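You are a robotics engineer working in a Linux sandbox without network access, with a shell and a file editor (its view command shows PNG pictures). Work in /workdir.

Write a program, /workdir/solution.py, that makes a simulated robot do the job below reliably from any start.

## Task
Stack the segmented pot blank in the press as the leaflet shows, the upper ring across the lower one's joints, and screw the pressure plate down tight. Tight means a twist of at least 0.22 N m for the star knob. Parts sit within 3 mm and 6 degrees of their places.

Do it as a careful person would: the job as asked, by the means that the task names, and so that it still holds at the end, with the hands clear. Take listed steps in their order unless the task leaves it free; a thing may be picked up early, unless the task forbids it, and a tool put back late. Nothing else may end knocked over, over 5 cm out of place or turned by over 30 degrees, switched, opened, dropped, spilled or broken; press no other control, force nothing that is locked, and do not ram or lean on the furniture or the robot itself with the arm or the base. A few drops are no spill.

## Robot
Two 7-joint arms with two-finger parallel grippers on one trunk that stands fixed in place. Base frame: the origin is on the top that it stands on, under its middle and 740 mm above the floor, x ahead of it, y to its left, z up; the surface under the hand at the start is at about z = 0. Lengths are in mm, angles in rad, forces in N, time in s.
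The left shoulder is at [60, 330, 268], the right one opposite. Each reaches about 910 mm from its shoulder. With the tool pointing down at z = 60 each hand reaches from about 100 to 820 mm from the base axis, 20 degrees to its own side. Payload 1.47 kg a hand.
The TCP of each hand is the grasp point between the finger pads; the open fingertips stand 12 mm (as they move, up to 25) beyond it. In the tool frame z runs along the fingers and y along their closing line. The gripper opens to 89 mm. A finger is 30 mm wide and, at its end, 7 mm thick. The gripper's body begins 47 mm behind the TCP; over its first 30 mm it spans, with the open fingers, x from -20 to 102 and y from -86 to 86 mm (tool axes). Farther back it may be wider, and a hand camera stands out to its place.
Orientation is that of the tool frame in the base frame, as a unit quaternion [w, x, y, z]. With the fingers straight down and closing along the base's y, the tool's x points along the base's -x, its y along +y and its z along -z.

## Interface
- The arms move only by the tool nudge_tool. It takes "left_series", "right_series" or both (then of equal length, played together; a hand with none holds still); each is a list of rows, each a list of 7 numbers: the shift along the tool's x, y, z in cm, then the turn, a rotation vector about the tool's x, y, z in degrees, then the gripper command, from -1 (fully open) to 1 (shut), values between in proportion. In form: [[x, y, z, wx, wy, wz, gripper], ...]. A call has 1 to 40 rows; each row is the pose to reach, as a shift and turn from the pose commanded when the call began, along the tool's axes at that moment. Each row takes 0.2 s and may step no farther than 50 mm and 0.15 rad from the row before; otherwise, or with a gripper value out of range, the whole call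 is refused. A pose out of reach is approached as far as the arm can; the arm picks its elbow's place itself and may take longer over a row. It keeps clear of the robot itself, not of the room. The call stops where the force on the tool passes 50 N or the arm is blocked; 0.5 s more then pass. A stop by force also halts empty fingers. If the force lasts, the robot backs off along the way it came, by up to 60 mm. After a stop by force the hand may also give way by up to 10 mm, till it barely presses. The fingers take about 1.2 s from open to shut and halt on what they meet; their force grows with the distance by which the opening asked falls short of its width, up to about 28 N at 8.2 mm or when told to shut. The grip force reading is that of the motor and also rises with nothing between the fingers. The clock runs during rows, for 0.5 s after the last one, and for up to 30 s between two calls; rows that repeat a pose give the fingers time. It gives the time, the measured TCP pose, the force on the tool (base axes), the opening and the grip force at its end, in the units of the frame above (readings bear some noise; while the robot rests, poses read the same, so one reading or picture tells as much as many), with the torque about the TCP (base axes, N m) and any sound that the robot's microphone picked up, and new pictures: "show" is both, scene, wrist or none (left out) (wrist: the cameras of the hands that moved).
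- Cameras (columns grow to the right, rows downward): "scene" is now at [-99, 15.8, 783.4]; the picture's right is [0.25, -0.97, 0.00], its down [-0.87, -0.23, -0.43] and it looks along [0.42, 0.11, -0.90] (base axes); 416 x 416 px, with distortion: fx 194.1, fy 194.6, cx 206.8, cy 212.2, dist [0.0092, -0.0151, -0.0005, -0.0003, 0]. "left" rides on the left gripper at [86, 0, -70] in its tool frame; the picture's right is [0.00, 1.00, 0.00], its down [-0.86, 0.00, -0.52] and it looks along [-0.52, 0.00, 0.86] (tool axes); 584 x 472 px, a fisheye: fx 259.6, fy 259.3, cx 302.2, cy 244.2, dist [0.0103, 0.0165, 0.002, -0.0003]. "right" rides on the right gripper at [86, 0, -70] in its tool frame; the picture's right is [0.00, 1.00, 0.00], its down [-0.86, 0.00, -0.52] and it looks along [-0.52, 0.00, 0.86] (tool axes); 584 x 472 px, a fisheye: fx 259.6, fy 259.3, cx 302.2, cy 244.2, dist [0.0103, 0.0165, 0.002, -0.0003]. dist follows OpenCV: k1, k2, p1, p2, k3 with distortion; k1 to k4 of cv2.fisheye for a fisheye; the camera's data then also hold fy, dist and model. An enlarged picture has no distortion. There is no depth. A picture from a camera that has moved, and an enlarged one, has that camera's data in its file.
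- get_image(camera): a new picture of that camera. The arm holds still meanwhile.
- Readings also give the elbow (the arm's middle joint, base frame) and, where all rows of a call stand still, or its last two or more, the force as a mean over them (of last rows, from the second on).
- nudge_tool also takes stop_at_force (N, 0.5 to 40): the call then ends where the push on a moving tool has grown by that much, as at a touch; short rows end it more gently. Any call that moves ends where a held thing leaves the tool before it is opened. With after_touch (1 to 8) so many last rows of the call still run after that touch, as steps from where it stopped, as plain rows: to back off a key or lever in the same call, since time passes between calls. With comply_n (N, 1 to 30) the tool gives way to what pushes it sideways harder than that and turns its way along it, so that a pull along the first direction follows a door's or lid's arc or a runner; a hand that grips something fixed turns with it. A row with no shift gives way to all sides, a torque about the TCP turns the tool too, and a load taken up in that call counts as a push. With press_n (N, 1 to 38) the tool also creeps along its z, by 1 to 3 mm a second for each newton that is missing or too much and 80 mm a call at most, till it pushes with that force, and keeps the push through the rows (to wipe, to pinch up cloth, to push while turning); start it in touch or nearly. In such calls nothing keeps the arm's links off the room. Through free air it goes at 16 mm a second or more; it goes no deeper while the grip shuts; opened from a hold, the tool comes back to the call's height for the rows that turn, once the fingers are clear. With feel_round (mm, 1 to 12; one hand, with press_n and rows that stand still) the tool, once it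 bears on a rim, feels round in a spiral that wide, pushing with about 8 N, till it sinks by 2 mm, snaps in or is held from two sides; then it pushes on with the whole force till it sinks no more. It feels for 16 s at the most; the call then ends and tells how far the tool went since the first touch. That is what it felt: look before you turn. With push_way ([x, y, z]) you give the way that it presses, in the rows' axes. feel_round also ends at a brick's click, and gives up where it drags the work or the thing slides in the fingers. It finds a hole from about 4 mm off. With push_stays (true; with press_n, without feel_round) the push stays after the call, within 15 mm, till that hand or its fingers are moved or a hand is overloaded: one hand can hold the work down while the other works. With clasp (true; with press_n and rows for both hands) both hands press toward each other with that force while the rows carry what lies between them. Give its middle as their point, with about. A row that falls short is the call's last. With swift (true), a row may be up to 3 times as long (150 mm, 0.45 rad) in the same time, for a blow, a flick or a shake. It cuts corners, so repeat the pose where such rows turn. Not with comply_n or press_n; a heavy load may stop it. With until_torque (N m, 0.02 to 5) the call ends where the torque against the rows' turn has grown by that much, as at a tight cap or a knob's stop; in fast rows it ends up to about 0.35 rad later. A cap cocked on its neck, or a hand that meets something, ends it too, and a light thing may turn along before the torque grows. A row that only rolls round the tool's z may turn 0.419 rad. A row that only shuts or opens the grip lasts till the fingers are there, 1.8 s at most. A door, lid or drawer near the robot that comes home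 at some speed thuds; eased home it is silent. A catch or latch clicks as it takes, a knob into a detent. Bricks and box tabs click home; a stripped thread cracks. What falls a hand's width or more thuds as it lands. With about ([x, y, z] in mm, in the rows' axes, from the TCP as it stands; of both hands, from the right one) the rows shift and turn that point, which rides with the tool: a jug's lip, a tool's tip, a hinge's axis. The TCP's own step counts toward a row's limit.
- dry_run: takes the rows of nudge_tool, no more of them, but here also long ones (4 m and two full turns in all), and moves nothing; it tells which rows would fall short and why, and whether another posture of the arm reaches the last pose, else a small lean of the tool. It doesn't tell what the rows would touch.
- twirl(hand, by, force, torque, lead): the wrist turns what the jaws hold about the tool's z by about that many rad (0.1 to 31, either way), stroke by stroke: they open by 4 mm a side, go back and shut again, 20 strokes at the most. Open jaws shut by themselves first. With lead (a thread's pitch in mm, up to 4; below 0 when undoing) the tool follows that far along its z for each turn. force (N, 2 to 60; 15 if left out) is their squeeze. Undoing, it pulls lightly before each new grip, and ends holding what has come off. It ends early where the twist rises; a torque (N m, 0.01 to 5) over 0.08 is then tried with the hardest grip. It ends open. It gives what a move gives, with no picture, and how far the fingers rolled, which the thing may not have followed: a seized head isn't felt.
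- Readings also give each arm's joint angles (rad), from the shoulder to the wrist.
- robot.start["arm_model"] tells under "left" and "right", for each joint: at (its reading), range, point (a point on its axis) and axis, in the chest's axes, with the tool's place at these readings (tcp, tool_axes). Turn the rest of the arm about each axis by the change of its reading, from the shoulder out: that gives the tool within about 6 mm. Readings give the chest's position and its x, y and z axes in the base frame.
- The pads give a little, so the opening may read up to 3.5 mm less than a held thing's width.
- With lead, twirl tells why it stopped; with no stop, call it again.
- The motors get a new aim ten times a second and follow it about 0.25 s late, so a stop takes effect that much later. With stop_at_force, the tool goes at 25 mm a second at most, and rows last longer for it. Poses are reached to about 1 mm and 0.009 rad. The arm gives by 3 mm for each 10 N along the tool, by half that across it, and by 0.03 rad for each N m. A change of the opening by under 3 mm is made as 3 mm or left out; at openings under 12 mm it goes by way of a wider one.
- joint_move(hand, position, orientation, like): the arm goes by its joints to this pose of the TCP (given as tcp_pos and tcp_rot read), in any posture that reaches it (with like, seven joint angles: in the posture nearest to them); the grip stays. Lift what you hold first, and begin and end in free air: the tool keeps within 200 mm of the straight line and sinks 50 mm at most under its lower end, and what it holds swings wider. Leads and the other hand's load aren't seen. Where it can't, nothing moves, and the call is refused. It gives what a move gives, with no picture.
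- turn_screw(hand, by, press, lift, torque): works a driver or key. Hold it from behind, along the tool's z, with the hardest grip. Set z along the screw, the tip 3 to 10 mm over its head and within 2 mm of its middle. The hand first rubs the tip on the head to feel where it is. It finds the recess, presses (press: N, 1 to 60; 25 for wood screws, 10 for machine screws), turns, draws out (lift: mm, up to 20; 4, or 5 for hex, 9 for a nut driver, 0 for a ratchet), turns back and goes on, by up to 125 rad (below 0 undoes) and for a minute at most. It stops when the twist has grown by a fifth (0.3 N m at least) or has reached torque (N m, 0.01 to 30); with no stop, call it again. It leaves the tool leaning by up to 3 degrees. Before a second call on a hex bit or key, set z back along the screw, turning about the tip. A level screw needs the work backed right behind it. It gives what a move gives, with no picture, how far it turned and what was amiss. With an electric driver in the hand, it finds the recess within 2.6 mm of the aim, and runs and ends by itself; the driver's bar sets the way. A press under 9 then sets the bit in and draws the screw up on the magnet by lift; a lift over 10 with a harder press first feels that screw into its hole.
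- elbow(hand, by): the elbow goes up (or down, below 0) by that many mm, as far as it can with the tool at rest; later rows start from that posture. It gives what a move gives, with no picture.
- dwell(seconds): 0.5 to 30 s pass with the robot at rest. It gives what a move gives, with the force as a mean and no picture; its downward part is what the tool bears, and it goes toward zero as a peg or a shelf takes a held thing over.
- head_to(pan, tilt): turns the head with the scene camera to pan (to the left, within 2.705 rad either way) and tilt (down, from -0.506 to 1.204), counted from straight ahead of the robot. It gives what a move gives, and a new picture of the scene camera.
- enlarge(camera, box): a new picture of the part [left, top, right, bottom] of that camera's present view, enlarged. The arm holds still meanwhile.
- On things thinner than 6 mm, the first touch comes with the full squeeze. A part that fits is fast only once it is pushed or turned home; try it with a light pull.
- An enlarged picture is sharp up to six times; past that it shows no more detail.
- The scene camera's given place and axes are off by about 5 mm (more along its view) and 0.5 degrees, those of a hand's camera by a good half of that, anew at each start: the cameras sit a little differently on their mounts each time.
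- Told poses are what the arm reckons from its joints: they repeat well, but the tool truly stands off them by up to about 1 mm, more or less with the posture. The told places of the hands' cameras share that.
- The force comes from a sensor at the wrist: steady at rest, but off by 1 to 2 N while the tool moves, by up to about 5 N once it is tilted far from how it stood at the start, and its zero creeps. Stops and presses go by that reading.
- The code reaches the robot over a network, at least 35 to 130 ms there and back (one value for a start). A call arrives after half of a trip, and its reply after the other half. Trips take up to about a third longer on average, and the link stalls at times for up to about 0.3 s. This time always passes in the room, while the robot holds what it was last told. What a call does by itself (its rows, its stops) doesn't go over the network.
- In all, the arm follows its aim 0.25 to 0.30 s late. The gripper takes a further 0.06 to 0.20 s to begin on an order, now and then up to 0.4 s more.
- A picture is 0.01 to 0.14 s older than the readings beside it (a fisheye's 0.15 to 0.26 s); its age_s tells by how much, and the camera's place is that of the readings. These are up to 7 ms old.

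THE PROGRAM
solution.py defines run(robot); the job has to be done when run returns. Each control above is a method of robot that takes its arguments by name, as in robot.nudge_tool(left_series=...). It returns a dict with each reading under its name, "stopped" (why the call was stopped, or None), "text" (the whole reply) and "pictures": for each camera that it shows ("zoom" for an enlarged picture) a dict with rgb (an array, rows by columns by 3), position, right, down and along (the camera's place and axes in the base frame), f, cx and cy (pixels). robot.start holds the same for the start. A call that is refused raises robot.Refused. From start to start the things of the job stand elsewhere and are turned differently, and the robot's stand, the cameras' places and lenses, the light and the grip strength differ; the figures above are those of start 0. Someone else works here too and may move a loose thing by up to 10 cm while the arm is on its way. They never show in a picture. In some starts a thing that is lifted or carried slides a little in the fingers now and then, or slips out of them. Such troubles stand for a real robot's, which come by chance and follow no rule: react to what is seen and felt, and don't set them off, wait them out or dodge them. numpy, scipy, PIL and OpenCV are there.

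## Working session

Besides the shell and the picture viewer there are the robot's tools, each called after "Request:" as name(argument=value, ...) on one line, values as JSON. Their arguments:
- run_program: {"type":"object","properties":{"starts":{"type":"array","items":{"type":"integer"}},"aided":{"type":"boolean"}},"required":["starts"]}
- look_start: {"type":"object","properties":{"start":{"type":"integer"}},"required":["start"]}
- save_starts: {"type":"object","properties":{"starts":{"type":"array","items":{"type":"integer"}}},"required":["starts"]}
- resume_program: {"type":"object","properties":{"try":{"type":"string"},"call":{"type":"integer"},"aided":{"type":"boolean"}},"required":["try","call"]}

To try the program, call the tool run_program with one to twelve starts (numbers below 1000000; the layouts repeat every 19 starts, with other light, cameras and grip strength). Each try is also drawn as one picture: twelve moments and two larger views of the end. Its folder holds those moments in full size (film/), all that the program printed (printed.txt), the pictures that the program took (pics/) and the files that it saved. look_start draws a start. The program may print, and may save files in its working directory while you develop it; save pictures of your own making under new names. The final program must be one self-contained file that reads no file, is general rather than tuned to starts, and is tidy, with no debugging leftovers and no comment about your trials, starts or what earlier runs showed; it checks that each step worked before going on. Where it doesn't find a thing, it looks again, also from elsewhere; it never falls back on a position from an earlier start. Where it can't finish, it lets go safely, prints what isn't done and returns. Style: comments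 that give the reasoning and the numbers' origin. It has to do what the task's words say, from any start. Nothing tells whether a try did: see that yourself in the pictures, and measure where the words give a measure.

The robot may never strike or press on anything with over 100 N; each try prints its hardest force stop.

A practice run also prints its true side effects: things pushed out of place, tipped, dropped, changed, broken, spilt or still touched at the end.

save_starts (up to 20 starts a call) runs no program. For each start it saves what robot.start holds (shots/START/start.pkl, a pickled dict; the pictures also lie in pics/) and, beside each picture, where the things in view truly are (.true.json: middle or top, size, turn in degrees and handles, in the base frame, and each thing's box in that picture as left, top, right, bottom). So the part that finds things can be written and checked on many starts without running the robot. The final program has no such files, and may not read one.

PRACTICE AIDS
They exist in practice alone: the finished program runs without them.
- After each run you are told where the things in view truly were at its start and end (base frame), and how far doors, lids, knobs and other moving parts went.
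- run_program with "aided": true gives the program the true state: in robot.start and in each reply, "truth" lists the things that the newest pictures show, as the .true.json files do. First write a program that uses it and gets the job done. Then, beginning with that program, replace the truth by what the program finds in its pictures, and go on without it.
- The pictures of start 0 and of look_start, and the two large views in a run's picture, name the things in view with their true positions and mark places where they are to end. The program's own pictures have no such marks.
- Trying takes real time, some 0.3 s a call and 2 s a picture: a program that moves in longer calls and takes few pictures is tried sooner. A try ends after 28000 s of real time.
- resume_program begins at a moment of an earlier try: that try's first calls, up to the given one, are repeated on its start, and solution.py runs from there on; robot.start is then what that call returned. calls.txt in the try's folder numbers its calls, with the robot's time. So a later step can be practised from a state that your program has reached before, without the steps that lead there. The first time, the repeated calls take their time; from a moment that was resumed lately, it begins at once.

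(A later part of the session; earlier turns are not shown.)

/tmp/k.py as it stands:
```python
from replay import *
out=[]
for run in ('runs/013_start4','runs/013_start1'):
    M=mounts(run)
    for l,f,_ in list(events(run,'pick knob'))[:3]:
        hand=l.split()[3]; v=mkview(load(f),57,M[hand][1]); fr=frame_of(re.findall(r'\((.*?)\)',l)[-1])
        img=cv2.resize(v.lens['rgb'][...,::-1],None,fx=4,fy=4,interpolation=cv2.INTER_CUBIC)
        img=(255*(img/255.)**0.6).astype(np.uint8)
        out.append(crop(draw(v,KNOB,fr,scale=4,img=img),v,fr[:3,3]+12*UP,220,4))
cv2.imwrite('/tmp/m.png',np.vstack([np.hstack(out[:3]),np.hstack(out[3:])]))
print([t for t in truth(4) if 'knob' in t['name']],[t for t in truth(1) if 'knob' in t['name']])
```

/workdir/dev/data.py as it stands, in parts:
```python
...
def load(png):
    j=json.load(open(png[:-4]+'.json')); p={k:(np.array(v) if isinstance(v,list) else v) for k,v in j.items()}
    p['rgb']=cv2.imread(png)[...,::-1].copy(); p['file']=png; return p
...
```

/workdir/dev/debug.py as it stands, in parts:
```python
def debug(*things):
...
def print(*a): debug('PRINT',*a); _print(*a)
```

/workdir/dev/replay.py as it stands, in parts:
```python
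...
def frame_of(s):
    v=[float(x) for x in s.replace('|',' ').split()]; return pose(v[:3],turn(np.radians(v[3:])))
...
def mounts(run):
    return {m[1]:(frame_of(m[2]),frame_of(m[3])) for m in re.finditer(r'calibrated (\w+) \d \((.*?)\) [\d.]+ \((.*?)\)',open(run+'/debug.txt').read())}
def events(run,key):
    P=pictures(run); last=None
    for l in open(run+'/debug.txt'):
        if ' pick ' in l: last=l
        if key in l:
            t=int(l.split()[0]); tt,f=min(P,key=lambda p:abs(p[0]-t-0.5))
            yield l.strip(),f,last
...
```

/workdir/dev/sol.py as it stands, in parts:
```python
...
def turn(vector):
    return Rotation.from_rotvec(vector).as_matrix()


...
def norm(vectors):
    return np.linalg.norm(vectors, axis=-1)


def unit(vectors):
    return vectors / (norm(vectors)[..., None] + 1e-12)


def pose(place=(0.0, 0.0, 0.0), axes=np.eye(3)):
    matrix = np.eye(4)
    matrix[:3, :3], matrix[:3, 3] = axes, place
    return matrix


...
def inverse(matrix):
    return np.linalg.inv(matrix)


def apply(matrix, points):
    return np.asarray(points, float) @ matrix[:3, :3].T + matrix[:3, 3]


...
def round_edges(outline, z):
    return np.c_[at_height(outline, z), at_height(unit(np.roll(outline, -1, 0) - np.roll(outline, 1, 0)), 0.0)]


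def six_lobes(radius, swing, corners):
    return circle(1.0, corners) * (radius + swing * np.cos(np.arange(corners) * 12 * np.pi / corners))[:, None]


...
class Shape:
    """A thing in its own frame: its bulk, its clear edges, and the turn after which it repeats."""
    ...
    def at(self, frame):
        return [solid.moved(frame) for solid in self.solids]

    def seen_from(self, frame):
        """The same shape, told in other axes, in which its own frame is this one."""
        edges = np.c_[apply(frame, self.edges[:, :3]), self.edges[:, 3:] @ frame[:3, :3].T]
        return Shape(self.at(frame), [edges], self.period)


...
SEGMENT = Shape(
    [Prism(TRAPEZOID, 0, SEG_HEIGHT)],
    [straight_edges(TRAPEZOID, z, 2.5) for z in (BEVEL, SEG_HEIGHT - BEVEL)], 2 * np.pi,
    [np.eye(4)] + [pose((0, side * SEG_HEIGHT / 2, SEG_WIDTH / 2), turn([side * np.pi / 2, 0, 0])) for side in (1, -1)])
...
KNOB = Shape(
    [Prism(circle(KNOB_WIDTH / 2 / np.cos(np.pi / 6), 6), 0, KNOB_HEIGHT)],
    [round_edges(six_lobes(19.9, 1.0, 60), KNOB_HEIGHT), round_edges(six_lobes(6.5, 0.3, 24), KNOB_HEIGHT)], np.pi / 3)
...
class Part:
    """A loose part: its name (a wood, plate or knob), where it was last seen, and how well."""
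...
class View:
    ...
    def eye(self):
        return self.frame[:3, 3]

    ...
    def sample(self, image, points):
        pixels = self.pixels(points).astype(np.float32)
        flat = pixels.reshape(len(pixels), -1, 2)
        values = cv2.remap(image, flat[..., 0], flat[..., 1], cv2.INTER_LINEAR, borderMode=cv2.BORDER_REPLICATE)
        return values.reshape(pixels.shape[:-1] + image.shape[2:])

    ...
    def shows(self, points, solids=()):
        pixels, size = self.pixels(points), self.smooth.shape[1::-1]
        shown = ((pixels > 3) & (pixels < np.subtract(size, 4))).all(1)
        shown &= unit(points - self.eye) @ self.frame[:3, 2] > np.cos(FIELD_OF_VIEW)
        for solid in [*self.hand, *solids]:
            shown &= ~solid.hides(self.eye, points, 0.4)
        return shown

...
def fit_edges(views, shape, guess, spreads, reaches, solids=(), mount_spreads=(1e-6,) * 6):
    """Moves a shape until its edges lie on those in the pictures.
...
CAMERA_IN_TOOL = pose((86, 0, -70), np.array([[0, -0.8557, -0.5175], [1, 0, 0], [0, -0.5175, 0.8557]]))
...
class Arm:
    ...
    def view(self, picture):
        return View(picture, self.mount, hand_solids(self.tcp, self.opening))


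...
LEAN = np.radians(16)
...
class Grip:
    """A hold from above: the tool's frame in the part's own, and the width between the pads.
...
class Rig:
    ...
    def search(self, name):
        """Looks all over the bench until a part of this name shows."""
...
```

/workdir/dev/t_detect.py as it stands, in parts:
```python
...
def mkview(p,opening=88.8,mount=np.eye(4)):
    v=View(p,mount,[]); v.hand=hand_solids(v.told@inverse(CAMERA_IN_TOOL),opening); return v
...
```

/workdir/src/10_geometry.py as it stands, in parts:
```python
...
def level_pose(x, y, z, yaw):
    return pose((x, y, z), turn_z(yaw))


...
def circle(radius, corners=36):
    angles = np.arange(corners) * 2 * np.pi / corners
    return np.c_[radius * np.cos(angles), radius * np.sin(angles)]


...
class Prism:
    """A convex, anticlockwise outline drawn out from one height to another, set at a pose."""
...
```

View /tmp/m.png

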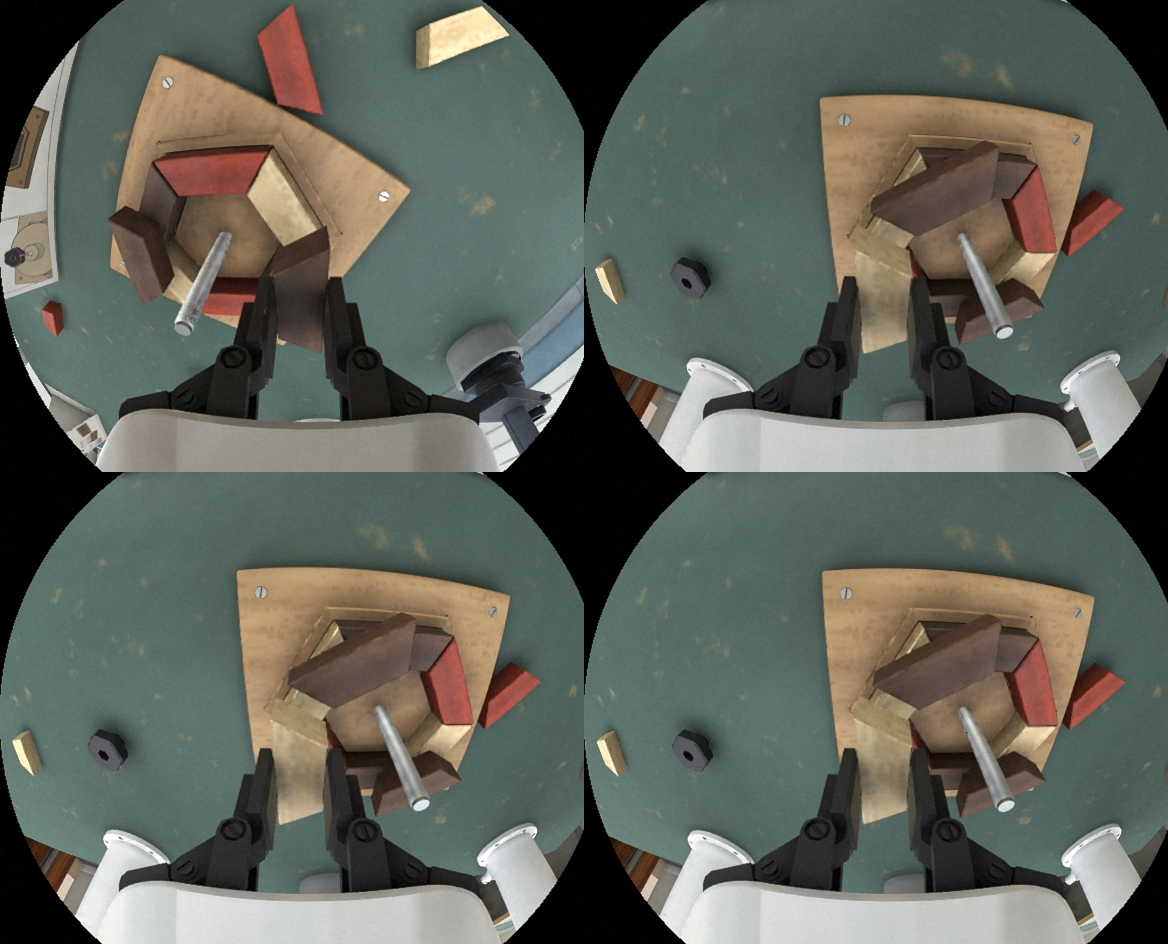

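```bash
cd /workdir; cp /tmp/k.py dev/t_knob.py; python dev/t_knob.py
```

```text
[{'name': 'star knob', 'centre': [400.0, 460.0, 12.0], 'size': [44.0, 44.0, 24.0], 'yaw': -157.0, 'tilt': 0, 'foot_top_z': [0.0, 24.0], 'box': [556, 201, 571, 220]}] [{'name': 'star knob', 'centre': [183.0, 350.0, 12.0], 'size': [44.0, 44.0, 24.0], 'yaw': -66.0, 'tilt': 0, 'foot_top_z': [0.0, 24.0]}]
```

View /tmp/m.png

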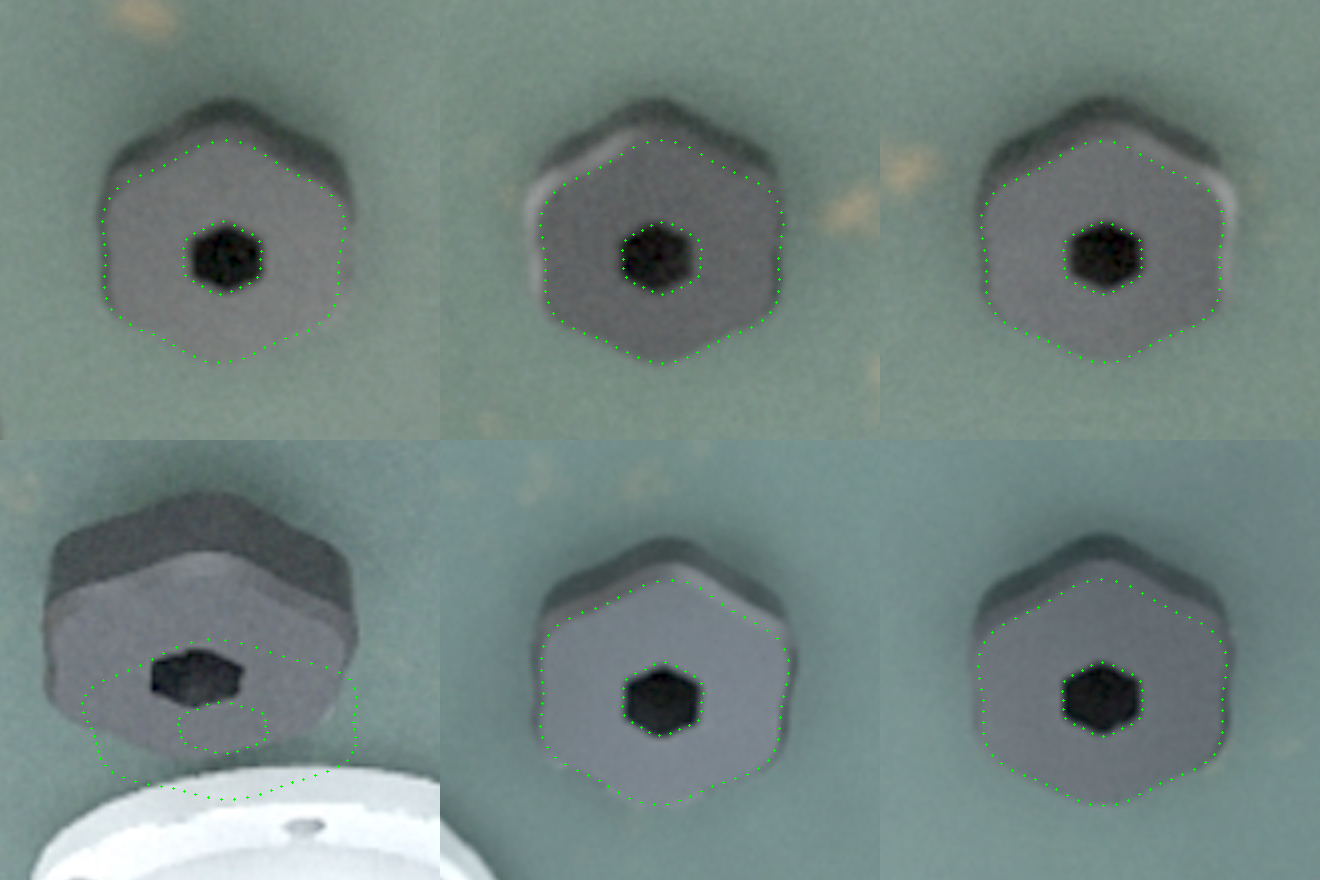

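```bash
cd /workdir; cat > dev/t_hold.py <<'EOF'
from replay import *
import sol
def cases(runs):
    for run in runs:
        M=mounts(run)
        for l,f,pk in events(run,'line up'):
            w=pk.split(); name,hand=w[2],w[3]; tag=[float(x) for x in re.search(r'<(.*?)>',pk)[1].split()[:3]]
            part=Part(name,np.eye(4)); side=round(tag[0]/(np.pi/3))*np.pi/3; lean=np.sign(tag[1])*LEAN
            grip=Grip(part,side,lean); v=mkview(load(f),grip.width,M[hand][1])
            tcp=v.told@inverse(CAMERA_IN_TOOL)
            yield run,l,v,part,grip,tcp
def contrasts(view,shape,guess,frames,solids=()):
    edges=shape.edges[view.shows(apply(guess,shape.edges[:,:3]),[*shape.at(guess),*solids])]
    points=np.einsum('njk,ck->ncj',frames[:,:3,:3],edges[:,:3])+frames[:,None,:3,3]
    dirs=np.einsum('njk,ck->ncj',frames[:,:3,:3],edges[:,3:])
    across=unit(np.cross(points-view.eye,dirs))*norm(points-view.eye)[...,None]/view.lens['f']
    return norm(view.sample(view.roots,points+across)-view.sample(view.roots,points-across)),edges
def show(t): return '(%4.1f %4.1f %4.1f |%5.1f)'%(*t[:3,3],np.degrees(Rotation.from_matrix(t[:3,:3]).as_rotvec())[1])
if __name__=='__main__':
  slides=np.array([pose((x,0,z),turn([0,p,0])) for x in np.arange(-12,12.1,1.5) for z in np.arange(-3,9.1,1.5) for p in np.radians(np.arange(-21,21.1,3))])
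  for run,l,v,part,grip,tcp in cases(sorted(glob.glob('runs/013*'))):
    if part.shape is not SEGMENT: continue
    shape=part.shape.seen_from(inverse(grip.frame))
    t0,s0=fit_edges([v],shape,tcp,(1,0.5,1,0.01,0.02,0.01),(2,1.5))
    c,e=contrasts(v,shape,tcp,tcp@slides); sc=np.minimum(c/0.6,1).mean(1); b=sc.argmax()
    t1,s1=fit_edges([v],shape,tcp@slides[b],(1,0.5,1,0.01,0.02,0.01),(2,1.5))
    c2=np.minimum(contrasts(v,shape,tcp,np.array([t0,t1]))[0]/0.6,1).mean(1)
    print(run[-6:],l.split()[0],part.name[:3],'U' if 'upper' in l else 'L',len(e),'still',show(inverse(tcp)@t0),'%.2f %.2f'%(s0,c2[0]),' search',show(inverse(tcp)@t1),'%.2f %.2f'%(s1,c2[1]))
EOF
python dev/t_hold.py
```

```text
start1 88 wal L 37 still (-0.2 -0.0  0.0 | -0.4) 0.81 1.00  search (-1.2 -0.2  1.7 | -0.1) 0.86 1.00
start1 121 wal L 37 still (-0.1 -0.1  0.1 | -0.2) 0.81 0.98  search (-1.1 -0.0  1.7 |  0.1) 0.76 0.98
start1 153 map L 37 still (-0.0  0.0 -0.0 |  0.0) 0.00 0.56  search (-2.8  0.0  7.8 |  2.5) 0.67 0.94
start1 189 map L 37 still (-0.3 -0.2 -0.3 |  0.2) 0.63 0.78  search ( 0.0 -0.1 -1.4 |  2.9) 0.77 0.90
start1 224 pad L 37 still (-0.4 -0.1  0.0 | -0.5) 0.84 1.00  search ( 1.5  0.1 -2.8 | -3.0) 0.80 1.00
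start1 273 pad L 37 still ( 0.2 -0.2  0.1 | -0.1) 0.83 0.96  search ( 0.2 -0.2  0.1 | -0.1) 0.83 0.96
start1 304 wal U 38 still (-0.7 -0.2 -0.4 | -0.3) 0.84 1.00  search (-1.2 -0.1  0.1 | -0.1) 0.81 1.00
start1 347 wal U 38 still ( 0.4 -0.1  0.3 | -0.2) 0.82 0.99  search (-0.4 -0.1  1.5 |  2.2) 0.66 1.00
start1 383 map U 38 still ( 0.1 -0.1  0.0 |  0.0) 0.97 0.99  search (-4.5  0.2  7.4 |  2.8) 0.83 0.98
start1 421 map U 39 still (-0.0 -0.3  0.0 |  0.0) 0.74 0.94  search (-2.7 -0.1  4.6 |  0.4) 0.59 0.99
start1 456 pad U 38 still (-0.5 -0.2 -0.3 | -0.1) 0.83 1.00  search (-4.3 -0.2  3.0 |  5.7) 0.86 1.00
start1 510 pad U 38 still ( 0.1 -0.1 -0.0 |  0.0) 0.89 1.00  search (-4.4 -0.2  4.4 |  6.0) 0.81 1.00
start1 584 pad U 39 still ( 0.2 -0.2  0.2 | -0.2) 0.87 1.00  search (-3.1 -0.1  3.0 |  5.6) 0.84 1.00
start4 91 wal L 37 still ( 0.0 -0.2  0.3 | -0.5) 0.76 0.95  search ( 1.3 -0.2 -1.5 | -2.7) 0.70 0.92
start4 126 wal L 37 still (-0.5 -0.3 -0.3 | -0.3) 0.83 0.97  search (-1.6 -0.2  1.3 |  0.0) 0.78 0.98
start4 154 map L 37 still ( 0.1 -0.2  0.0 |  0.1) 0.43 0.77  search (-5.9  0.1  8.9 |  9.2) 0.53 0.87
start4 193 map L 37 still (-0.3 -0.3 -0.3 | -0.1) 0.78 0.95  search (-1.5 -0.2  1.3 |  0.1) 0.67 0.91
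start4 228 pad L 37 still (-0.1 -0.2  0.2 | -0.3) 0.66 0.98  search (-0.1 -0.2  0.2 | -0.3) 0.66 0.98
start4 273 pad L 37 still (-0.4 -0.0 -0.1 | -0.1) 0.65 1.00  search (-5.1  0.3  7.7 |  3.2) 0.57 0.99
start4 326 wal U 37 still ( 0.1 -0.0 -0.0 | -0.0) 0.92 0.97  search ( 0.1 -0.0 -0.0 | -0.0) 0.92 0.97
start4 363 wal U 37 still (-0.5  0.0 -0.3 | -0.1) 0.83 0.98  search (-2.6 -0.1  3.0 |  0.4) 0.81 1.00
start4 400 map U 49 still ( 0.0 -0.2 -0.1 |  0.1) 0.67 0.89  search ( 7.7 -0.1  2.9 |-14.9) 0.78 0.96
start4 439 map U 38 still (-0.3 -0.1 -0.2 | -0.2) 0.74 0.82  search (-2.6 -0.1  3.1 |  0.1) 0.66 0.80
start4 540 map U 38 still (-0.6 -0.1 -0.4 |  0.0) 0.82 0.98  search (-5.6  0.2  7.6 |  3.1) 0.68 0.97
start4 577 pad U 37 still ( 0.8 -0.2  0.6 | -0.3) 0.84 1.00  search ( 1.3 -0.2  0.1 | -0.5) 0.86 1.00
start4 611 pad U 37 still (-0.1 -0.0 -0.3 |  0.8) 0.89 0.90  search (-4.3 -0.3  5.7 |  3.9) 0.75 1.00
start4 648 pad U 37 still (-0.0 -0.0 -0.1 |  0.2) 0.66 1.00  search (-5.8 -0.3  7.4 |  6.2) 0.75 0.99
start4 686 pad U 37 still ( 0.1 -0.0 -0.1 |  0.5) 0.71 0.97  search (-5.5 -0.2  7.6 |  6.1) 0.69 1.00
start4 723 pad U 37 still (-0.1 -0.0 -0.2 |  0.3) 0.74 1.00  search (-6.0 -0.4  7.2 |  3.3) 0.54 0.98
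start4 762 pad U 37 still (-0.3 -0.0 -0.3 |  0.0) 0.79 1.00  search (-5.7 -0.2  6.0 |  6.1) 0.78 1.00
start4 799 pad U 37 still (-0.2 -0.0 -0.3 |  0.3) 0.66 0.98  search (-4.0 -0.2  4.4 |  3.9) 0.86 1.00
start6 87 wal L 37 still ( 0.2 -0.1  0.0 | -0.0) 0.81 1.00  search (-2.7 -0.3  4.5 |  2.8) 0.86 0.99
start6 117 wal L 36 still (-0.4  0.0 -0.2 | -0.1) 0.86 0.94  search (-1.7  0.1  1.5 |  2.4) 0.81 0.94
start6 148 map L 37 still ( 0.2 -0.1 -0.1 | -0.0) 0.89 0.94  search (-0.0  0.0  0.2 |  2.4) 0.73 0.95
start6 180 map L 36 still (-0.4  0.0 -0.3 |  0.2) 0.76 0.79  search (-1.4 -0.0  0.2 |  5.6) 0.69 0.82
start6 211 pad L 36 still ( 0.1 -0.0  0.1 | -0.2) 0.81 1.00  search (-5.7  0.3  9.2 |  5.5) 0.72 0.97
start6 240 pad L 36 still ( 0.8 -0.2  0.6 | -0.1) 0.72 0.99  search (-1.4  0.0  4.3 |  0.6) 0.89 0.99
start6 285 wal U 38 still (-1.0  0.1 -0.5 | -0.5) 0.86 1.00  search (-2.6  0.1  1.7 | -0.1) 0.91 1.00
start6 351 wal U 38 still (-0.6  0.1 -0.3 | -0.4) 0.83 0.98  search (-5.9  0.2  7.5 |  2.6) 0.74 0.99
start6 384 map U 39 still (-0.9 -0.1 -0.6 | -0.2) 0.81 0.87  search (-1.5  0.0 -0.0 |  0.0) 0.78 0.89
start6 419 map U 39 still (-0.4 -0.1 -0.2 | -0.2) 0.78 0.88  search (-1.6 -0.0  1.4 |  0.0) 0.83 0.90
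start6 455 map U 39 still (-0.1 -0.1 -0.0 | -0.1) 0.84 0.86  search (-2.9 -0.1  4.3 |  0.5) 0.76 0.88
start6 489 map U 39 still (-0.5 -0.0 -0.3 | -0.3) 0.76 0.87  search (-2.8 -0.0  3.0 |  0.3) 0.68 0.90
start6 524 map U 39 still (-1.0 -0.1 -0.6 | -0.4) 0.78 0.87  search (-1.5 -0.1  0.0 | -0.2) 0.73 0.89
start6 561 map U 39 still (-0.6 -0.2 -0.3 | -0.3) 0.86 0.89  search (-1.7 -0.1  1.3 |  0.0) 0.89 0.92
start6 597 map U 39 still (-0.3 -0.1 -0.2 | -0.2) 0.68 0.87  search (-1.5  0.1  1.6 |  0.0) 0.78 0.90
start6 632 map U 39 still (-0.3 -0.1 -0.2 | -0.2) 0.82 0.89  search (-1.5 -0.0  1.5 |  0.1) 0.81 0.92
```

```bash
cd /workdir; grep -v '^[0-9]*     ' runs/013_start1/debug.txt | awk '($1>=136 && $1<=258) || ($1>=439 && $1<=570)' | cut -c1-200; cat runs/013_start1/printed.txt | tail -25 | cut -c1-300
```

```text
136 pick maple left <3.14 0.28 0.00 None> 41.00 0.05 (103.5 -137.4 0.0 | 0.0 -0.0 111.8) 0.86
145 gripped 23.90 [-0.3 -0.0 0.7] [0.2 0.2 0.4]
153 line up first maple segment of the lower ring slid (1.8 0.0 2.9 | -0.0 -1.5 -0.0) 0.79 press (0.7 0.1 -0.0 | 0.0 -0.0 -0.0) 0.66
155 out [0.5 0.2 0.3] [0.0 0.0 0.1]
157 in [-0.3 -0.1 6.2] [0.5 0.1 -0.1]
160 STOP nudge_tool stopped in row 8 (left hand): F 8 <[379.5 81.2 59.4] [0.2 -0.7 0.5]>
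160 down [0.6 -0.1 0.3] [0.2 -0.7 0.5]
161 open 28.10 [0.3 -0.1 0.2]
170 pick maple left <0.00 0.28 0.00 None> 41.00 0.19 (283.7 -248.8 0.0 | -0.0 0.0 140.8) 0.89
181 gripped 23.90 [-0.8 -0.7 0.5] [-0.4 -0.1 0.0]
189 line up second maple segment of the lower ring slid (-0.1 -0.0 -0.0 | 0.1 2.9 -0.1) 0.78 press (0.8 -0.2 -0.0 | 0.0 0.0 -0.0) 0.65
192 out [-0.1 0.6 0.2] [0.2 0.0 -0.1]
195 in [-0.2 -0.3 6.6] [2.4 -2.7 0.4]
197 STOP nudge_tool stopped in row 8 (left hand): F 8 <[330.2 -6.5 57.6] [1.0 -0.7 0.5]>
199 STOP nudge_tool stopped in row 4 (left hand): F 4 <[330.1 -6.4 57.5] [0.7 -0.7 0.6]>
199 down [0.2 -0.2 1.8] [0.7 -0.7 0.6]
200 open 28.10 [0.1 0.2 0.0]
209 pick padauk left <3.14 0.28 0.00 None> 41.00 0.18 (441.4 -203.0 -0.0 | -0.0 -0.0 48.2) 0.74
214 gripped 23.90 [-0.1 -0.3 0.5] [0.4 0.0 1.6]
224 line up first padauk segment of the lower ring slid (-0.1 -0.0 0.5 | 0.0 -1.3 -0.0) 0.81 press (0.4 1.1 -0.0 | 0.0 0.0 0.0) 0.68
226 out [-0.0 -0.2 -0.2] [-0.1 -0.2 -0.3]
227 in [0.1 0.2 6.1] [-0.2 -0.2 0.0]
230 STOP nudge_tool stopped in row 8 (left hand): F 8 <[330.2 86.9 57.2] [0.0 0.3 1.1]>
230 down [0.6 -0.1 0.9] [0.0 0.3 1.1]
231 open 28.10 [-0.1 -0.2 0.3]
239 pick padauk left <0.00 0.28 0.00 None> 41.00 0.15 (348.4 382.7 0.0 | -0.0 0.0 54.8) 0.82
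249 gripped 23.90 [-0.4 -0.4 0.3] [-0.4 0.0 0.6]
251 STOP nudge_tool stopped in row 3 (left hand): the held thing left the tool 3 <[351.3 386.9 98.3] [-0.2 0.1 0.1]>
251 PRINT second padauk segment of the lower ring: the padauk slipped out of the fingers
258 pick padauk left <3.14 0.28 0.00 None> 41.00 0.00 (340.5 424.3 0.0 | -0.0 -0.0 -160.1) 0.82
439 pick padauk right <3.14 0.00 0.00 None> 41.00 0.00 (348.8 190.3 0.0 | -0.0 -0.0 -85.4) 0.93
448 gripped 23.90 [0.2 0.2 -0.3] [0.5 0.0 0.3]
456 line up first padauk segment of the upper ring slid (2.9 0.2 -0.8 | -0.3 21.0 0.1) 0.59 press (0.3 1.2 0.0 | -0.0 0.0 0.0) 0.69
459 STOP nudge_tool stopped in row 6 (right hand): F 7 <[301.0 66.1 93.0] [-0.3 1.1 -0.8]>
460 STOP nudge_tool stopped in row 3 (right hand): F 3 <[301.4 66.3 92.4] [-0.6 1.3 0.2]>
460 PRINT first padauk segment of the upper ring: the first padauk segment of the upper ring met something above its place
468 STOP nudge_tool stopped in row 5 (right hand): F 9 <[360.5 231.5 48.1] [-0.2 0.2 -0.4]>
469 STOP nudge_tool stopped in row 3 (right hand): F 8 <[360.6 231.7 48.0] [-0.5 0.5 0.1]>
469 put aside (360.0 234.1 -0.0 | 0.0 0.0 -74.8) [-0.0 0.5 9.0]
479 pick padauk right <3.14 0.00 0.00 None> 41.00 0.00 (361.8 218.2 0.0 | -0.0 -0.0 -74.0) 0.85
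486 gripped 23.90 [-0.3 -0.9 -0.1] [-0.1 -0.2 0.1]
488 STOP joint_move stopped (right hand): the held thing left the tool 0 <[295.0 132.2 131.5] [-0.6 0.2 -0.1]>
488 PRINT first padauk segment of the upper ring: the padauk slipped out of the fingers
495 pick padauk right <3.14 0.00 0.00 None> 41.00 0.12 (194.9 27.2 -0.0 | -0.0 -0.0 -146.2) 0.79
503 gripped 23.90 [0.1 -0.5 -0.3] [0.0 -0.8 0.3]
510 line up first padauk segment of the upper ring slid (-0.1 -0.1 -1.4 | 0.0 3.5 -0.0) 0.89 press (0.3 1.2 0.0 | -0.0 0.0 -0.0) 0.56
513 STOP nudge_tool stopped in row 8 (right hand): F 8 <[302.7 68.4 80.1] [0.6 0.5 -0.1]>
514 out [0.1 0.3 0.5] [0.2 -0.2 1.8]
516 in [0.0 0.2 2.4] [-0.5 0.5 2.0]
517 STOP nudge_tool stopped in row 4 (right hand): F 4 <[305.4 67.1 79.9] [-0.1 -0.4 1.1]>
519 STOP nudge_tool stopped in row 5 (right hand): F 5 <[305.5 66.1 80.1] [-0.1 0.5 1.2]>
519 down [0.3 -0.7 2.7] [-0.1 0.5 1.2]
520 open 28.10 [0.3 0.3 -0.3]
529 pick padauk right <3.14 0.00 0.00 6.00> 39.00 0.01 (311.7 207.2 12.0 | -89.8 6.6 -6.6) 0.38
529 PRINT second padauk segment of the upper ring: what lies there is no padauk
540 pick padauk right <0 0.00 0.00 6.00> 39.00 0.00 (314.3 229.1 12.0 | -9.7 -122.6 122.6) 0.47
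545 gripped 22.10 [0.1 -0.3 -0.1] [0.5 -0.3 0.2]
555 STOP nudge_tool stopped in row 9 (right hand): F 9 <[340.4 220.3 33.6] [1.7 -1.5 1.4]>
556 STOP nudge_tool stopped in row 3 (right hand): F 3 <[340.4 219.4 33.6] [1.6 -1.4 1.7]>
556 put aside (365.3 238.1 24.8 | -70.9 -139.7 46.7) [0.3 -0.2 -1.0]
570 pick padauk right <0.00 0.00 0.00 None> 41.00 0.00 (355.0 228.8 -0.0 | -0.0 0.0 -52.2) 0.86
second padauk segment of the lower ring: the padauk slipped out of the fingers
second walnut segment of the upper ring: the walnut lies otherwise than it seemed to
first padauk segment of the upper ring: the first padauk segment of the upper ring met something above its place
first padauk segment of the upper ring: the padauk slipped out of the fingers
second padauk segment of the upper ring: what lies there is no padauk
star knob: the left arm may not go there: it found no way there; nothing moved
star knob: the left arm may not go there: it found no way there; nothing moved
star knob: the right arm may not go there: it found no way there; nothing moved
star knob: what lies there is no knob
star knob: the left arm may not go there: it found no way there; nothing moved
star knob: the fingers missed the knob
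star knob: what lies there is no knob
star knob: the left arm may not go there: it found no way there; nothing moved
Traceback (most recent call last):
  File "solution.py", line 1504, in run
    job.fill(place)
    ~~~~~~~~^^^^^^^
  File "solution.py", line 1496, in fill
    raise Trouble(f"the {place.title} could not be set in its place")
<run_path>.Trouble: the star knob could not be set in its place
```

```bash
cd /workdir; python - <<'EOF'
import re,numpy as np,glob
for run in sorted(glob.glob('runs/013*')):
    rows={}
    for l in open(run+'/debug.txt'):
        m=re.match(r'(\d+)     (\w+) (\w+) segment of the (\w+) ring \((.*?)\) ([\d.]+)',l)
        if m:
            v=[float(x) for x in m[5].replace('|','').split()]
            rows.setdefault(m[4][0]+m[3][:3]+m[2][0],[]).append('%.1f,%.1f,%.0f°(%s)'%(v[0],v[1],v[5],m[6][1:]) if float(m[6])>0 else '-')
    print(run)
    for k,v in rows.items(): print(' ',k,' '.join(v[:7]))
EOF
grep -v '^[0-9]*     ' runs/013_start4/debug.txt | awk '($1>=273 && $1<=330) || ($1>=386 && $1<=565)' | cut -c1-170
```

```text
runs/013_start1
  lwalf -0.6,-0.4,-0°(.75) -0.8,-0.2,0°(.64) 1.3,-0.1,0°(.63) -0.6,0.1,-1°(.59) -0.6,0.3,2°(.72) 1.1,-0.0,-0°(.76) -1.3,-0.8,-0°(.76)
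  lwals 0.4,-0.0,1°(.52) -0.1,0.2,1°(.64) -0.1,0.6,-1°(.45) 1.3,0.1,-0°(.71) -1.6,-0.1,-1°(.82) -0.7,-0.4,-1°(.79) 0.9,0.5,0°(.58)
  lmapf 0.3,-0.5,0°(.63) 0.7,-0.2,-1°(.75) 0.4,-0.8,-0°(.68) 0.2,0.1,1°(.75) 0.0,-0.8,1°(.70) -0.0,-0.8,1°(.63) -
  lmaps -0.6,0.6,-1°(.73) -0.1,-0.9,1°(.61) -0.5,0.5,-2°(.65) -0.9,-0.1,1°(.63) -0.2,-0.0,1°(.61) -0.7,-0.4,1°(.43) 0.7,0.9,-2°(.94)
  lpadf -0.9,-0.5,-0°(.67) -1.1,-1.4,1°(.52) -1.6,-0.1,-0°(.70) -2.0,-0.1,-0°(.72) -0.6,-0.6,-0°(.82) -1.1,-1.2,0°(.74) -1.2,-0.5,-0°(.87)
  lpads 0.2,-0.6,-1°(.56) -0.7,-0.3,1°(.66) -0.4,-0.6,-0°(.67) -0.5,0.3,-3°(.59) -0.2,-0.4,-0°(.75) 1.4,-1.4,0°(.55) -
  uwalf 0.3,-0.8,-0°(.72) 0.1,-0.3,-0°(.63) 1.0,0.1,0°(.74) 0.1,-0.6,0°(.70) 0.9,-0.7,0°(.67) -2.0,-1.0,0°(.68)
  uwals 0.5,-0.2,0°(.63) -0.5,-0.7,0°(.65) 1.4,-0.2,0°(.70) 0.9,-0.2,0°(.67) 1.0,0.3,-2°(.56)
  umapf 0.0,0.1,-0°(.71) -0.9,0.5,-0°(.74) -0.8,-0.6,0°(.74) -0.9,-0.1,0°(.68)
  umaps 0.4,0.1,-0°(.64) 0.2,0.8,0°(.63) -0.6,0.0,0°(.67)
  upadf 1.0,-0.3,0°(.69) 0.9,0.0,-0°(.57)
  upads -0.3,0.7,-0°(.56)
runs/013_start4
  lwalf 0.4,0.2,1°(.63) 0.7,-0.1,0°(.40) -3.2,0.7,-2°(.40) -0.8,0.5,-1°(.56) -1.8,-0.6,-0°(.49) 0.9,-0.1,-1°(.82) 0.5,-0.5,-1°(.73)
  lwals -0.1,-0.5,-1°(.53) 0.3,0.3,-0°(.68) 1.2,0.1,-0°(.65) -0.7,-0.1,-0°(.60) -0.1,1.0,-1°(.62) 0.1,0.7,-1°(.62) -1.1,-0.9,-0°(.66)
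  lmapf -0.4,-0.9,0°(.37) -1.4,-0.2,-1°(.47) -0.7,0.4,1°(.61) 0.5,0.5,0°(.93) -0.7,0.8,0°(.94) -0.6,1.2,-1°(.78) -0.3,-0.9,0°(.62)
  lmaps 0.8,0.4,0°(.63) 0.9,0.2,0°(.75) -0.4,0.2,0°(.71) -0.2,0.0,0°(.78) -0.9,-0.6,0°(.77) -0.2,-0.1,1°(.59) -
  lpadf -0.3,0.2,0°(.68) -0.8,0.8,-0°(.62) -0.8,0.7,0°(.74) -0.7,0.2,1°(.64) -1.1,0.5,0°(.62) 0.6,-1.5,-0°(.38) -
  lpads -0.9,-0.2,0°(.53) -1.2,0.4,-0°(.52) -1.4,-0.5,1°(.78) -1.2,-0.4,0°(.67) -1.4,0.0,-0°(.80) -1.2,-0.1,-0°(.80) -0.5,-0.4,-0°(.53)
  uwalf -0.2,0.0,-0°(.66) -0.1,0.2,-0°(.90) 1.7,-1.5,-2°(.57) -1.0,-0.7,-2°(.59) 2.2,-0.7,-2°(.46) 1.9,-1.7,-1°(.60)
  uwals 0.5,-0.8,0°(.73) 0.8,-0.2,-0°(.66) 0.3,-0.6,0°(.58) 1.9,-0.7,0°(.71) -1.4,-0.7,-4°(.60)
  umapf -0.9,0.1,1°(.64) -0.1,0.5,-0°(.72) 0.0,0.2,-0°(.87) -0.2,0.4,-0°(.76)
  umaps 0.7,0.5,-0°(.61) 0.3,0.5,0°(.69) 1.0,0.1,0°(.28)
  upadf -1.0,-0.3,0°(.69) -1.2,0.3,-1°(.84)
  upads -0.7,-1.0,0°(.59)
runs/013_start6
  lwalf 0.3,-0.4,-1°(.69) -0.0,-0.4,0°(.85) 1.1,0.1,-0°(.64) -0.7,-0.9,1°(.61) -0.0,-0.1,-1°(.68) -1.3,0.0,0°(.56) -2.2,0.1,1°(.71)
  lwals -0.4,-0.0,1°(.68) -0.3,0.1,-0°(.65) -1.7,-0.3,1°(.54) -1.1,0.0,-0°(.70) 0.2,-0.1,0°(.53) -0.9,0.4,-0°(.80) -0.4,0.5,0°(.64)
  lmapf 0.6,-0.3,0°(.72) 0.9,-0.6,-0°(.93) -0.6,0.8,-0°(.86) -0.2,-0.0,0°(.90) -0.3,-0.2,-1°(.51) -1.0,-0.6,0°(.72)
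  lmaps -1.0,0.8,-1°(.71) 0.6,-0.2,0°(.92) -0.0,0.6,-0°(.79) -1.1,-0.0,-1°(.70) -1.1,-0.7,1°(.69)
  lpadf -0.9,0.4,0°(.68) -1.1,-0.4,-2°(.77) -1.6,-0.9,-0°(.64) -2.4,-0.0,-0°(.67)
  lpads -0.6,-0.4,0°(.78) -1.8,0.3,-0°(.67) -1.6,-0.6,-0°(.57)
  uwalf -0.2,-0.5,0°(.73) -0.0,-0.6,-0°(.85)
  uwals 1.2,0.7,-0°(.72)
273 line up second padauk segment of the lower ring slid (-0.6 0.0 -0.3 | 0.0 1.7 -0.0) 0.83 press (0.2 0.0 -0.0 | 0.0 0.0 -0.0) 0.91
276 out [-0.1 0.3 0.2] [0.2 -0.7 0.0]
280 in [0.1 0.6 5.7] [0.2 -0.3 -0.2]
282 STOP nudge_tool stopped in row 7 (right hand): F 8 <[320.3 131.0 57.2] [0.0 -1.5 0.6]>
283 STOP nudge_tool stopped in row 4 (right hand): F 4 <[320.2 131.1 57.2] [-0.2 -1.2 0.6]>
283 down [0.1 -0.0 1.8] [-0.2 -1.2 0.6]
284 open 28.80 [0.4 -0.5 0.1]
295 pick walnut right <3.14 0.00 0.00 None> 41.00 0.00 (449.6 -167.4 -0.0 | 0.0 -0.0 -145.7) 0.67
305 gripped 0.00 [-0.5 -0.9 0.1] [0.0 0.0 0.1]
307 PRINT first walnut segment of the upper ring: the fingers missed the walnut
313 pick walnut right <3.14 0.00 0.00 None> 41.00 0.00 (200.1 -12.0 -0.0 | -0.0 0.0 21.6) 0.69
319 gripped 24.00 [-0.1 -0.5 -0.2] [0.0 0.0 -0.1]
326 line up first walnut segment of the upper ring slid (0.5 0.1 0.7 | -0.1 0.2 -0.0) 0.92 press (0.4 -0.5 -0.0 | 0.0 0.0 0.0) 0.81
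329 out [-0.3 0.0 -0.2] [-0.1 0.1 -0.4]
330 in [-0.2 -0.2 1.9] [-0.1 0.2 -0.2]
386 pick maple left <0.00 -0.28 0.00 None> 41.00 0.64 (279.3 408.2 0.0 | -0.0 0.0 153.6) 0.49
391 gripped 24.00 [0.1 -0.0 0.4] [0.3 0.9 0.4]
400 line up first maple segment of the upper ring slid (8.0 -0.3 0.7 | 0.1 -11.5 -0.2) 0.78 press (-0.3 -0.2 -0.0 | 0.0 -0.0 0.0) 0.94
403 STOP nudge_tool stopped in row 8 (left hand): F 8 <[337.8 36.6 82.1] [-0.5 0.8 1.0]>
404 STOP nudge_tool stopped in row 2 (left hand): F 2 <[337.6 36.9 81.8] [-0.9 1.0 1.6]>
404 PRINT first maple segment of the upper ring: the first maple segment of the upper ring met something above its place
411 STOP nudge_tool stopped in row 5 (left hand): F 9 <[317.8 -110.7 43.0] [-0.6 1.0 1.0]>
412 STOP nudge_tool stopped in row 3 (left hand): F 7 <[317.6 -110.6 43.0] [-0.7 1.3 1.4]>
412 put aside (330.0 -109.9 -0.0 | 0.0 0.0 0.1) [0.1 -0.3 8.3]
425 pick maple left <3.14 0.00 0.00 None> 41.00 0.00 (326.2 -110.0 0.0 | 0.0 -0.0 1.0) 0.67
434 gripped 24.00 [-0.1 -0.3 0.0] [0.0 0.8 0.1]
439 line up first maple segment of the upper ring slid (0.2 0.1 0.2 | -0.0 -0.7 -0.0) 0.76 press (0.4 0.2 -0.0 | -0.0 0.0 -0.0) 0.75
442 out [0.2 -0.2 -0.1] [0.2 0.6 -0.1]
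444 in [-0.1 -0.1 1.9] [0.2 0.6 -0.2]
446 STOP nudge_tool stopped in row 5 (left hand): F 5 <[349.9 39.2 78.8] [-0.3 0.7 1.0]>
446 down [0.1 -0.4 -0.2] [-0.3 0.7 1.0]
447 open 28.80 [0.0 0.6 -0.1]
461 PRINT second maple segment of the upper ring: the left arm may not go there: it found no way there; nothing moved
478 PRINT second maple segment of the upper ring: the right arm may not go there: it found no way there; nothing moved
491 pick maple left <0 -0.79 -15 None> 35.00 8.93 (119.8 417.0 0.0 | 0.0 0.0 158.2) 0.71
501 gripped 24.00 [0.4 0.9 0.2] [0.4 0.2 0.8]
510 STOP nudge_tool stopped in row 9 (left hand): F 9 <[330.5 477.8 31.8] [0.9 0.5 1.2]>
511 STOP nudge_tool stopped in row 3 (left hand): F 3 <[330.6 477.7 31.8] [0.6 0.3 1.0]>
511 put aside (300.0 490.1 -0.0 | 0.0 0.0 158.2) [0.4 -0.3 0.3]
520 pick maple left <0.00 0.00 0.00 None> 41.00 0.00 (300.0 490.7 0.0 | -0.0 0.0 158.6) 0.78
529 gripped 24.00 [-0.2 0.1 0.1] [0.3 0.5 0.2]
540 line up second maple segment of the upper ring slid (1.7 0.2 2.6 | -0.1 -6.2 -0.0) 0.46 press (0.4 -0.3 -0.0 | 0.0 0.0 -0.0) 0.69
543 out [0.1 -0.1 -0.1] [0.1 0.7 -0.4]
544 in [0.1 -0.4 2.0] [0.2 0.9 -0.1]
546 STOP nudge_tool stopped in row 5 (left hand): F 5 <[351.8 140.9 81.8] [-0.5 0.7 1.1]>
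546 down [0.6 -0.4 0.6] [-0.5 0.7 1.1]
547 open 28.80 [0.1 0.7 0.1]
564 pick padauk right <0.00 0.00 0.00 None> 41.00 0.50 (151.8 87.5 -0.0 | -0.0 0.0 20.5) 0.93
```

```bash
cd /workdir; cat > dev/t_knob.py <<'EOF'
from replay import *
from t_hold import contrasts
C=[]
for run in ('runs/013_start4','runs/013_start1'):
    M=mounts(run)
    for l,f,_ in events(run,'pick knob'):
        hand=l.split()[3]; v=mkview(load(f),57,M[hand][1]); fr=frame_of(re.findall(r'\((.*?)\)',l)[-1])
        if hand=='right': fr=level_pose(183,350,0,np.radians(54))
        bore=Shape(KNOB.solids,[round_edges(six_lobes(6.0,0.3,24),24)],1)
        fr,s=fit_edges([v],bore,fr,(4,4,1e-3,1e-5,1e-5,1e-3),(4,2,1.5)); C.append((v,fr)); print(fr[:2,3],s)
def sc(edges):
    sh=Shape([Prism(circle(19,12),0,22)],[edges],1)
    return np.mean([np.mean(contrasts(v,sh,fr,fr[None])[0]) for v,fr in C])
print('bore');
for sw in (0,0.3,0.5): print(sw,['%.2f'%sc(round_edges(six_lobes(r,sw,24),24)) for r in np.arange(5.4,6.9,0.2)])
for z in (24,23,22,21,2,1,0):
    for sw in (1.0,1.3): print(z,sw,['%.2f'%sc(round_edges(six_lobes(r,sw,60),z)) for r in np.arange(19,23.1,0.5)])
EOF
python dev/t_knob.py
```

```text
[398.25 460.67] 0.7083333333333334
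[399.24 459.02] 0.75
[398.35 460.65] 0.75
[397.6 460.1] 0.875
[397.98 461.54] 0.7916666666666666
[397.29 460.95] 0.7083333333333334
[397.77 460.5 ] 0.9166666666666666
[395.75 461.67] 0.5833333333333334
[182.65 350.22] 1.0
[182.1 350.4] 0.6666666666666666
[181.52 349.14] 0.8333333333333334
bore
0 ['4.26', '4.42', '4.47', '4.40', '4.23', '3.95', '3.60', '3.19']
0.3 ['4.30', '4.50', '4.55', '4.48', '4.31', '4.03', '3.66', '3.25']
0.5 ['4.23', '4.42', '4.48', '4.42', '4.26', '3.99', '3.65', '3.24']
24 1.0 ['0.70', '0.87', '0.87', '0.76', '0.74', '0.81', '0.85', '0.81', '0.71']
24 1.3 ['0.69', '0.85', '0.86', '0.76', '0.74', '0.81', '0.85', '0.81', '0.70']
23 1.0 ['0.68', '0.82', '0.81', '0.69', '0.77', '0.97', '1.05', '0.94', '0.71']
23 1.3 ['0.67', '0.80', '0.80', '0.71', '0.77', '0.97', '1.04', '0.94', '0.72']
22 1.0 ['0.64', '0.73', '0.71', '0.66', '0.82', '1.07', '1.15', '0.99', '0.70']
22 1.3 ['0.63', '0.71', '0.70', '0.67', '0.83', '1.07', '1.14', '0.99', '0.70']
21 1.0 ['0.64', '0.66', '0.68', '0.72', '0.84', '1.03', '1.08', '0.93', '0.69']
21 1.3 ['0.62', '0.70', '0.69', '0.72', '0.86', '1.02', '1.07', '0.93', '0.69']
2 1.0 ['1.17', '1.00', '0.80', '0.68', '0.64', '0.64', '0.65', '0.63', '0.60']
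2 1.3 ['1.16', '0.99', '0.81', '0.66', '0.61', '0.61', '0.62', '0.62', '0.59']
1 1.0 ['1.02', '0.86', '0.70', '0.62', '0.61', '0.62', '0.64', '0.63', '0.60']
1 1.3 ['1.01', '0.84', '0.70', '0.60', '0.58', '0.60', '0.62', '0.62', '0.59']
0 1.0 ['0.88', '0.73', '0.63', '0.59', '0.59', '0.62', '0.63', '0.62', '0.59']
0 1.3 ['0.86', '0.71', '0.62', '0.57', '0.57', '0.59', '0.61', '0.61', '0.58']
```

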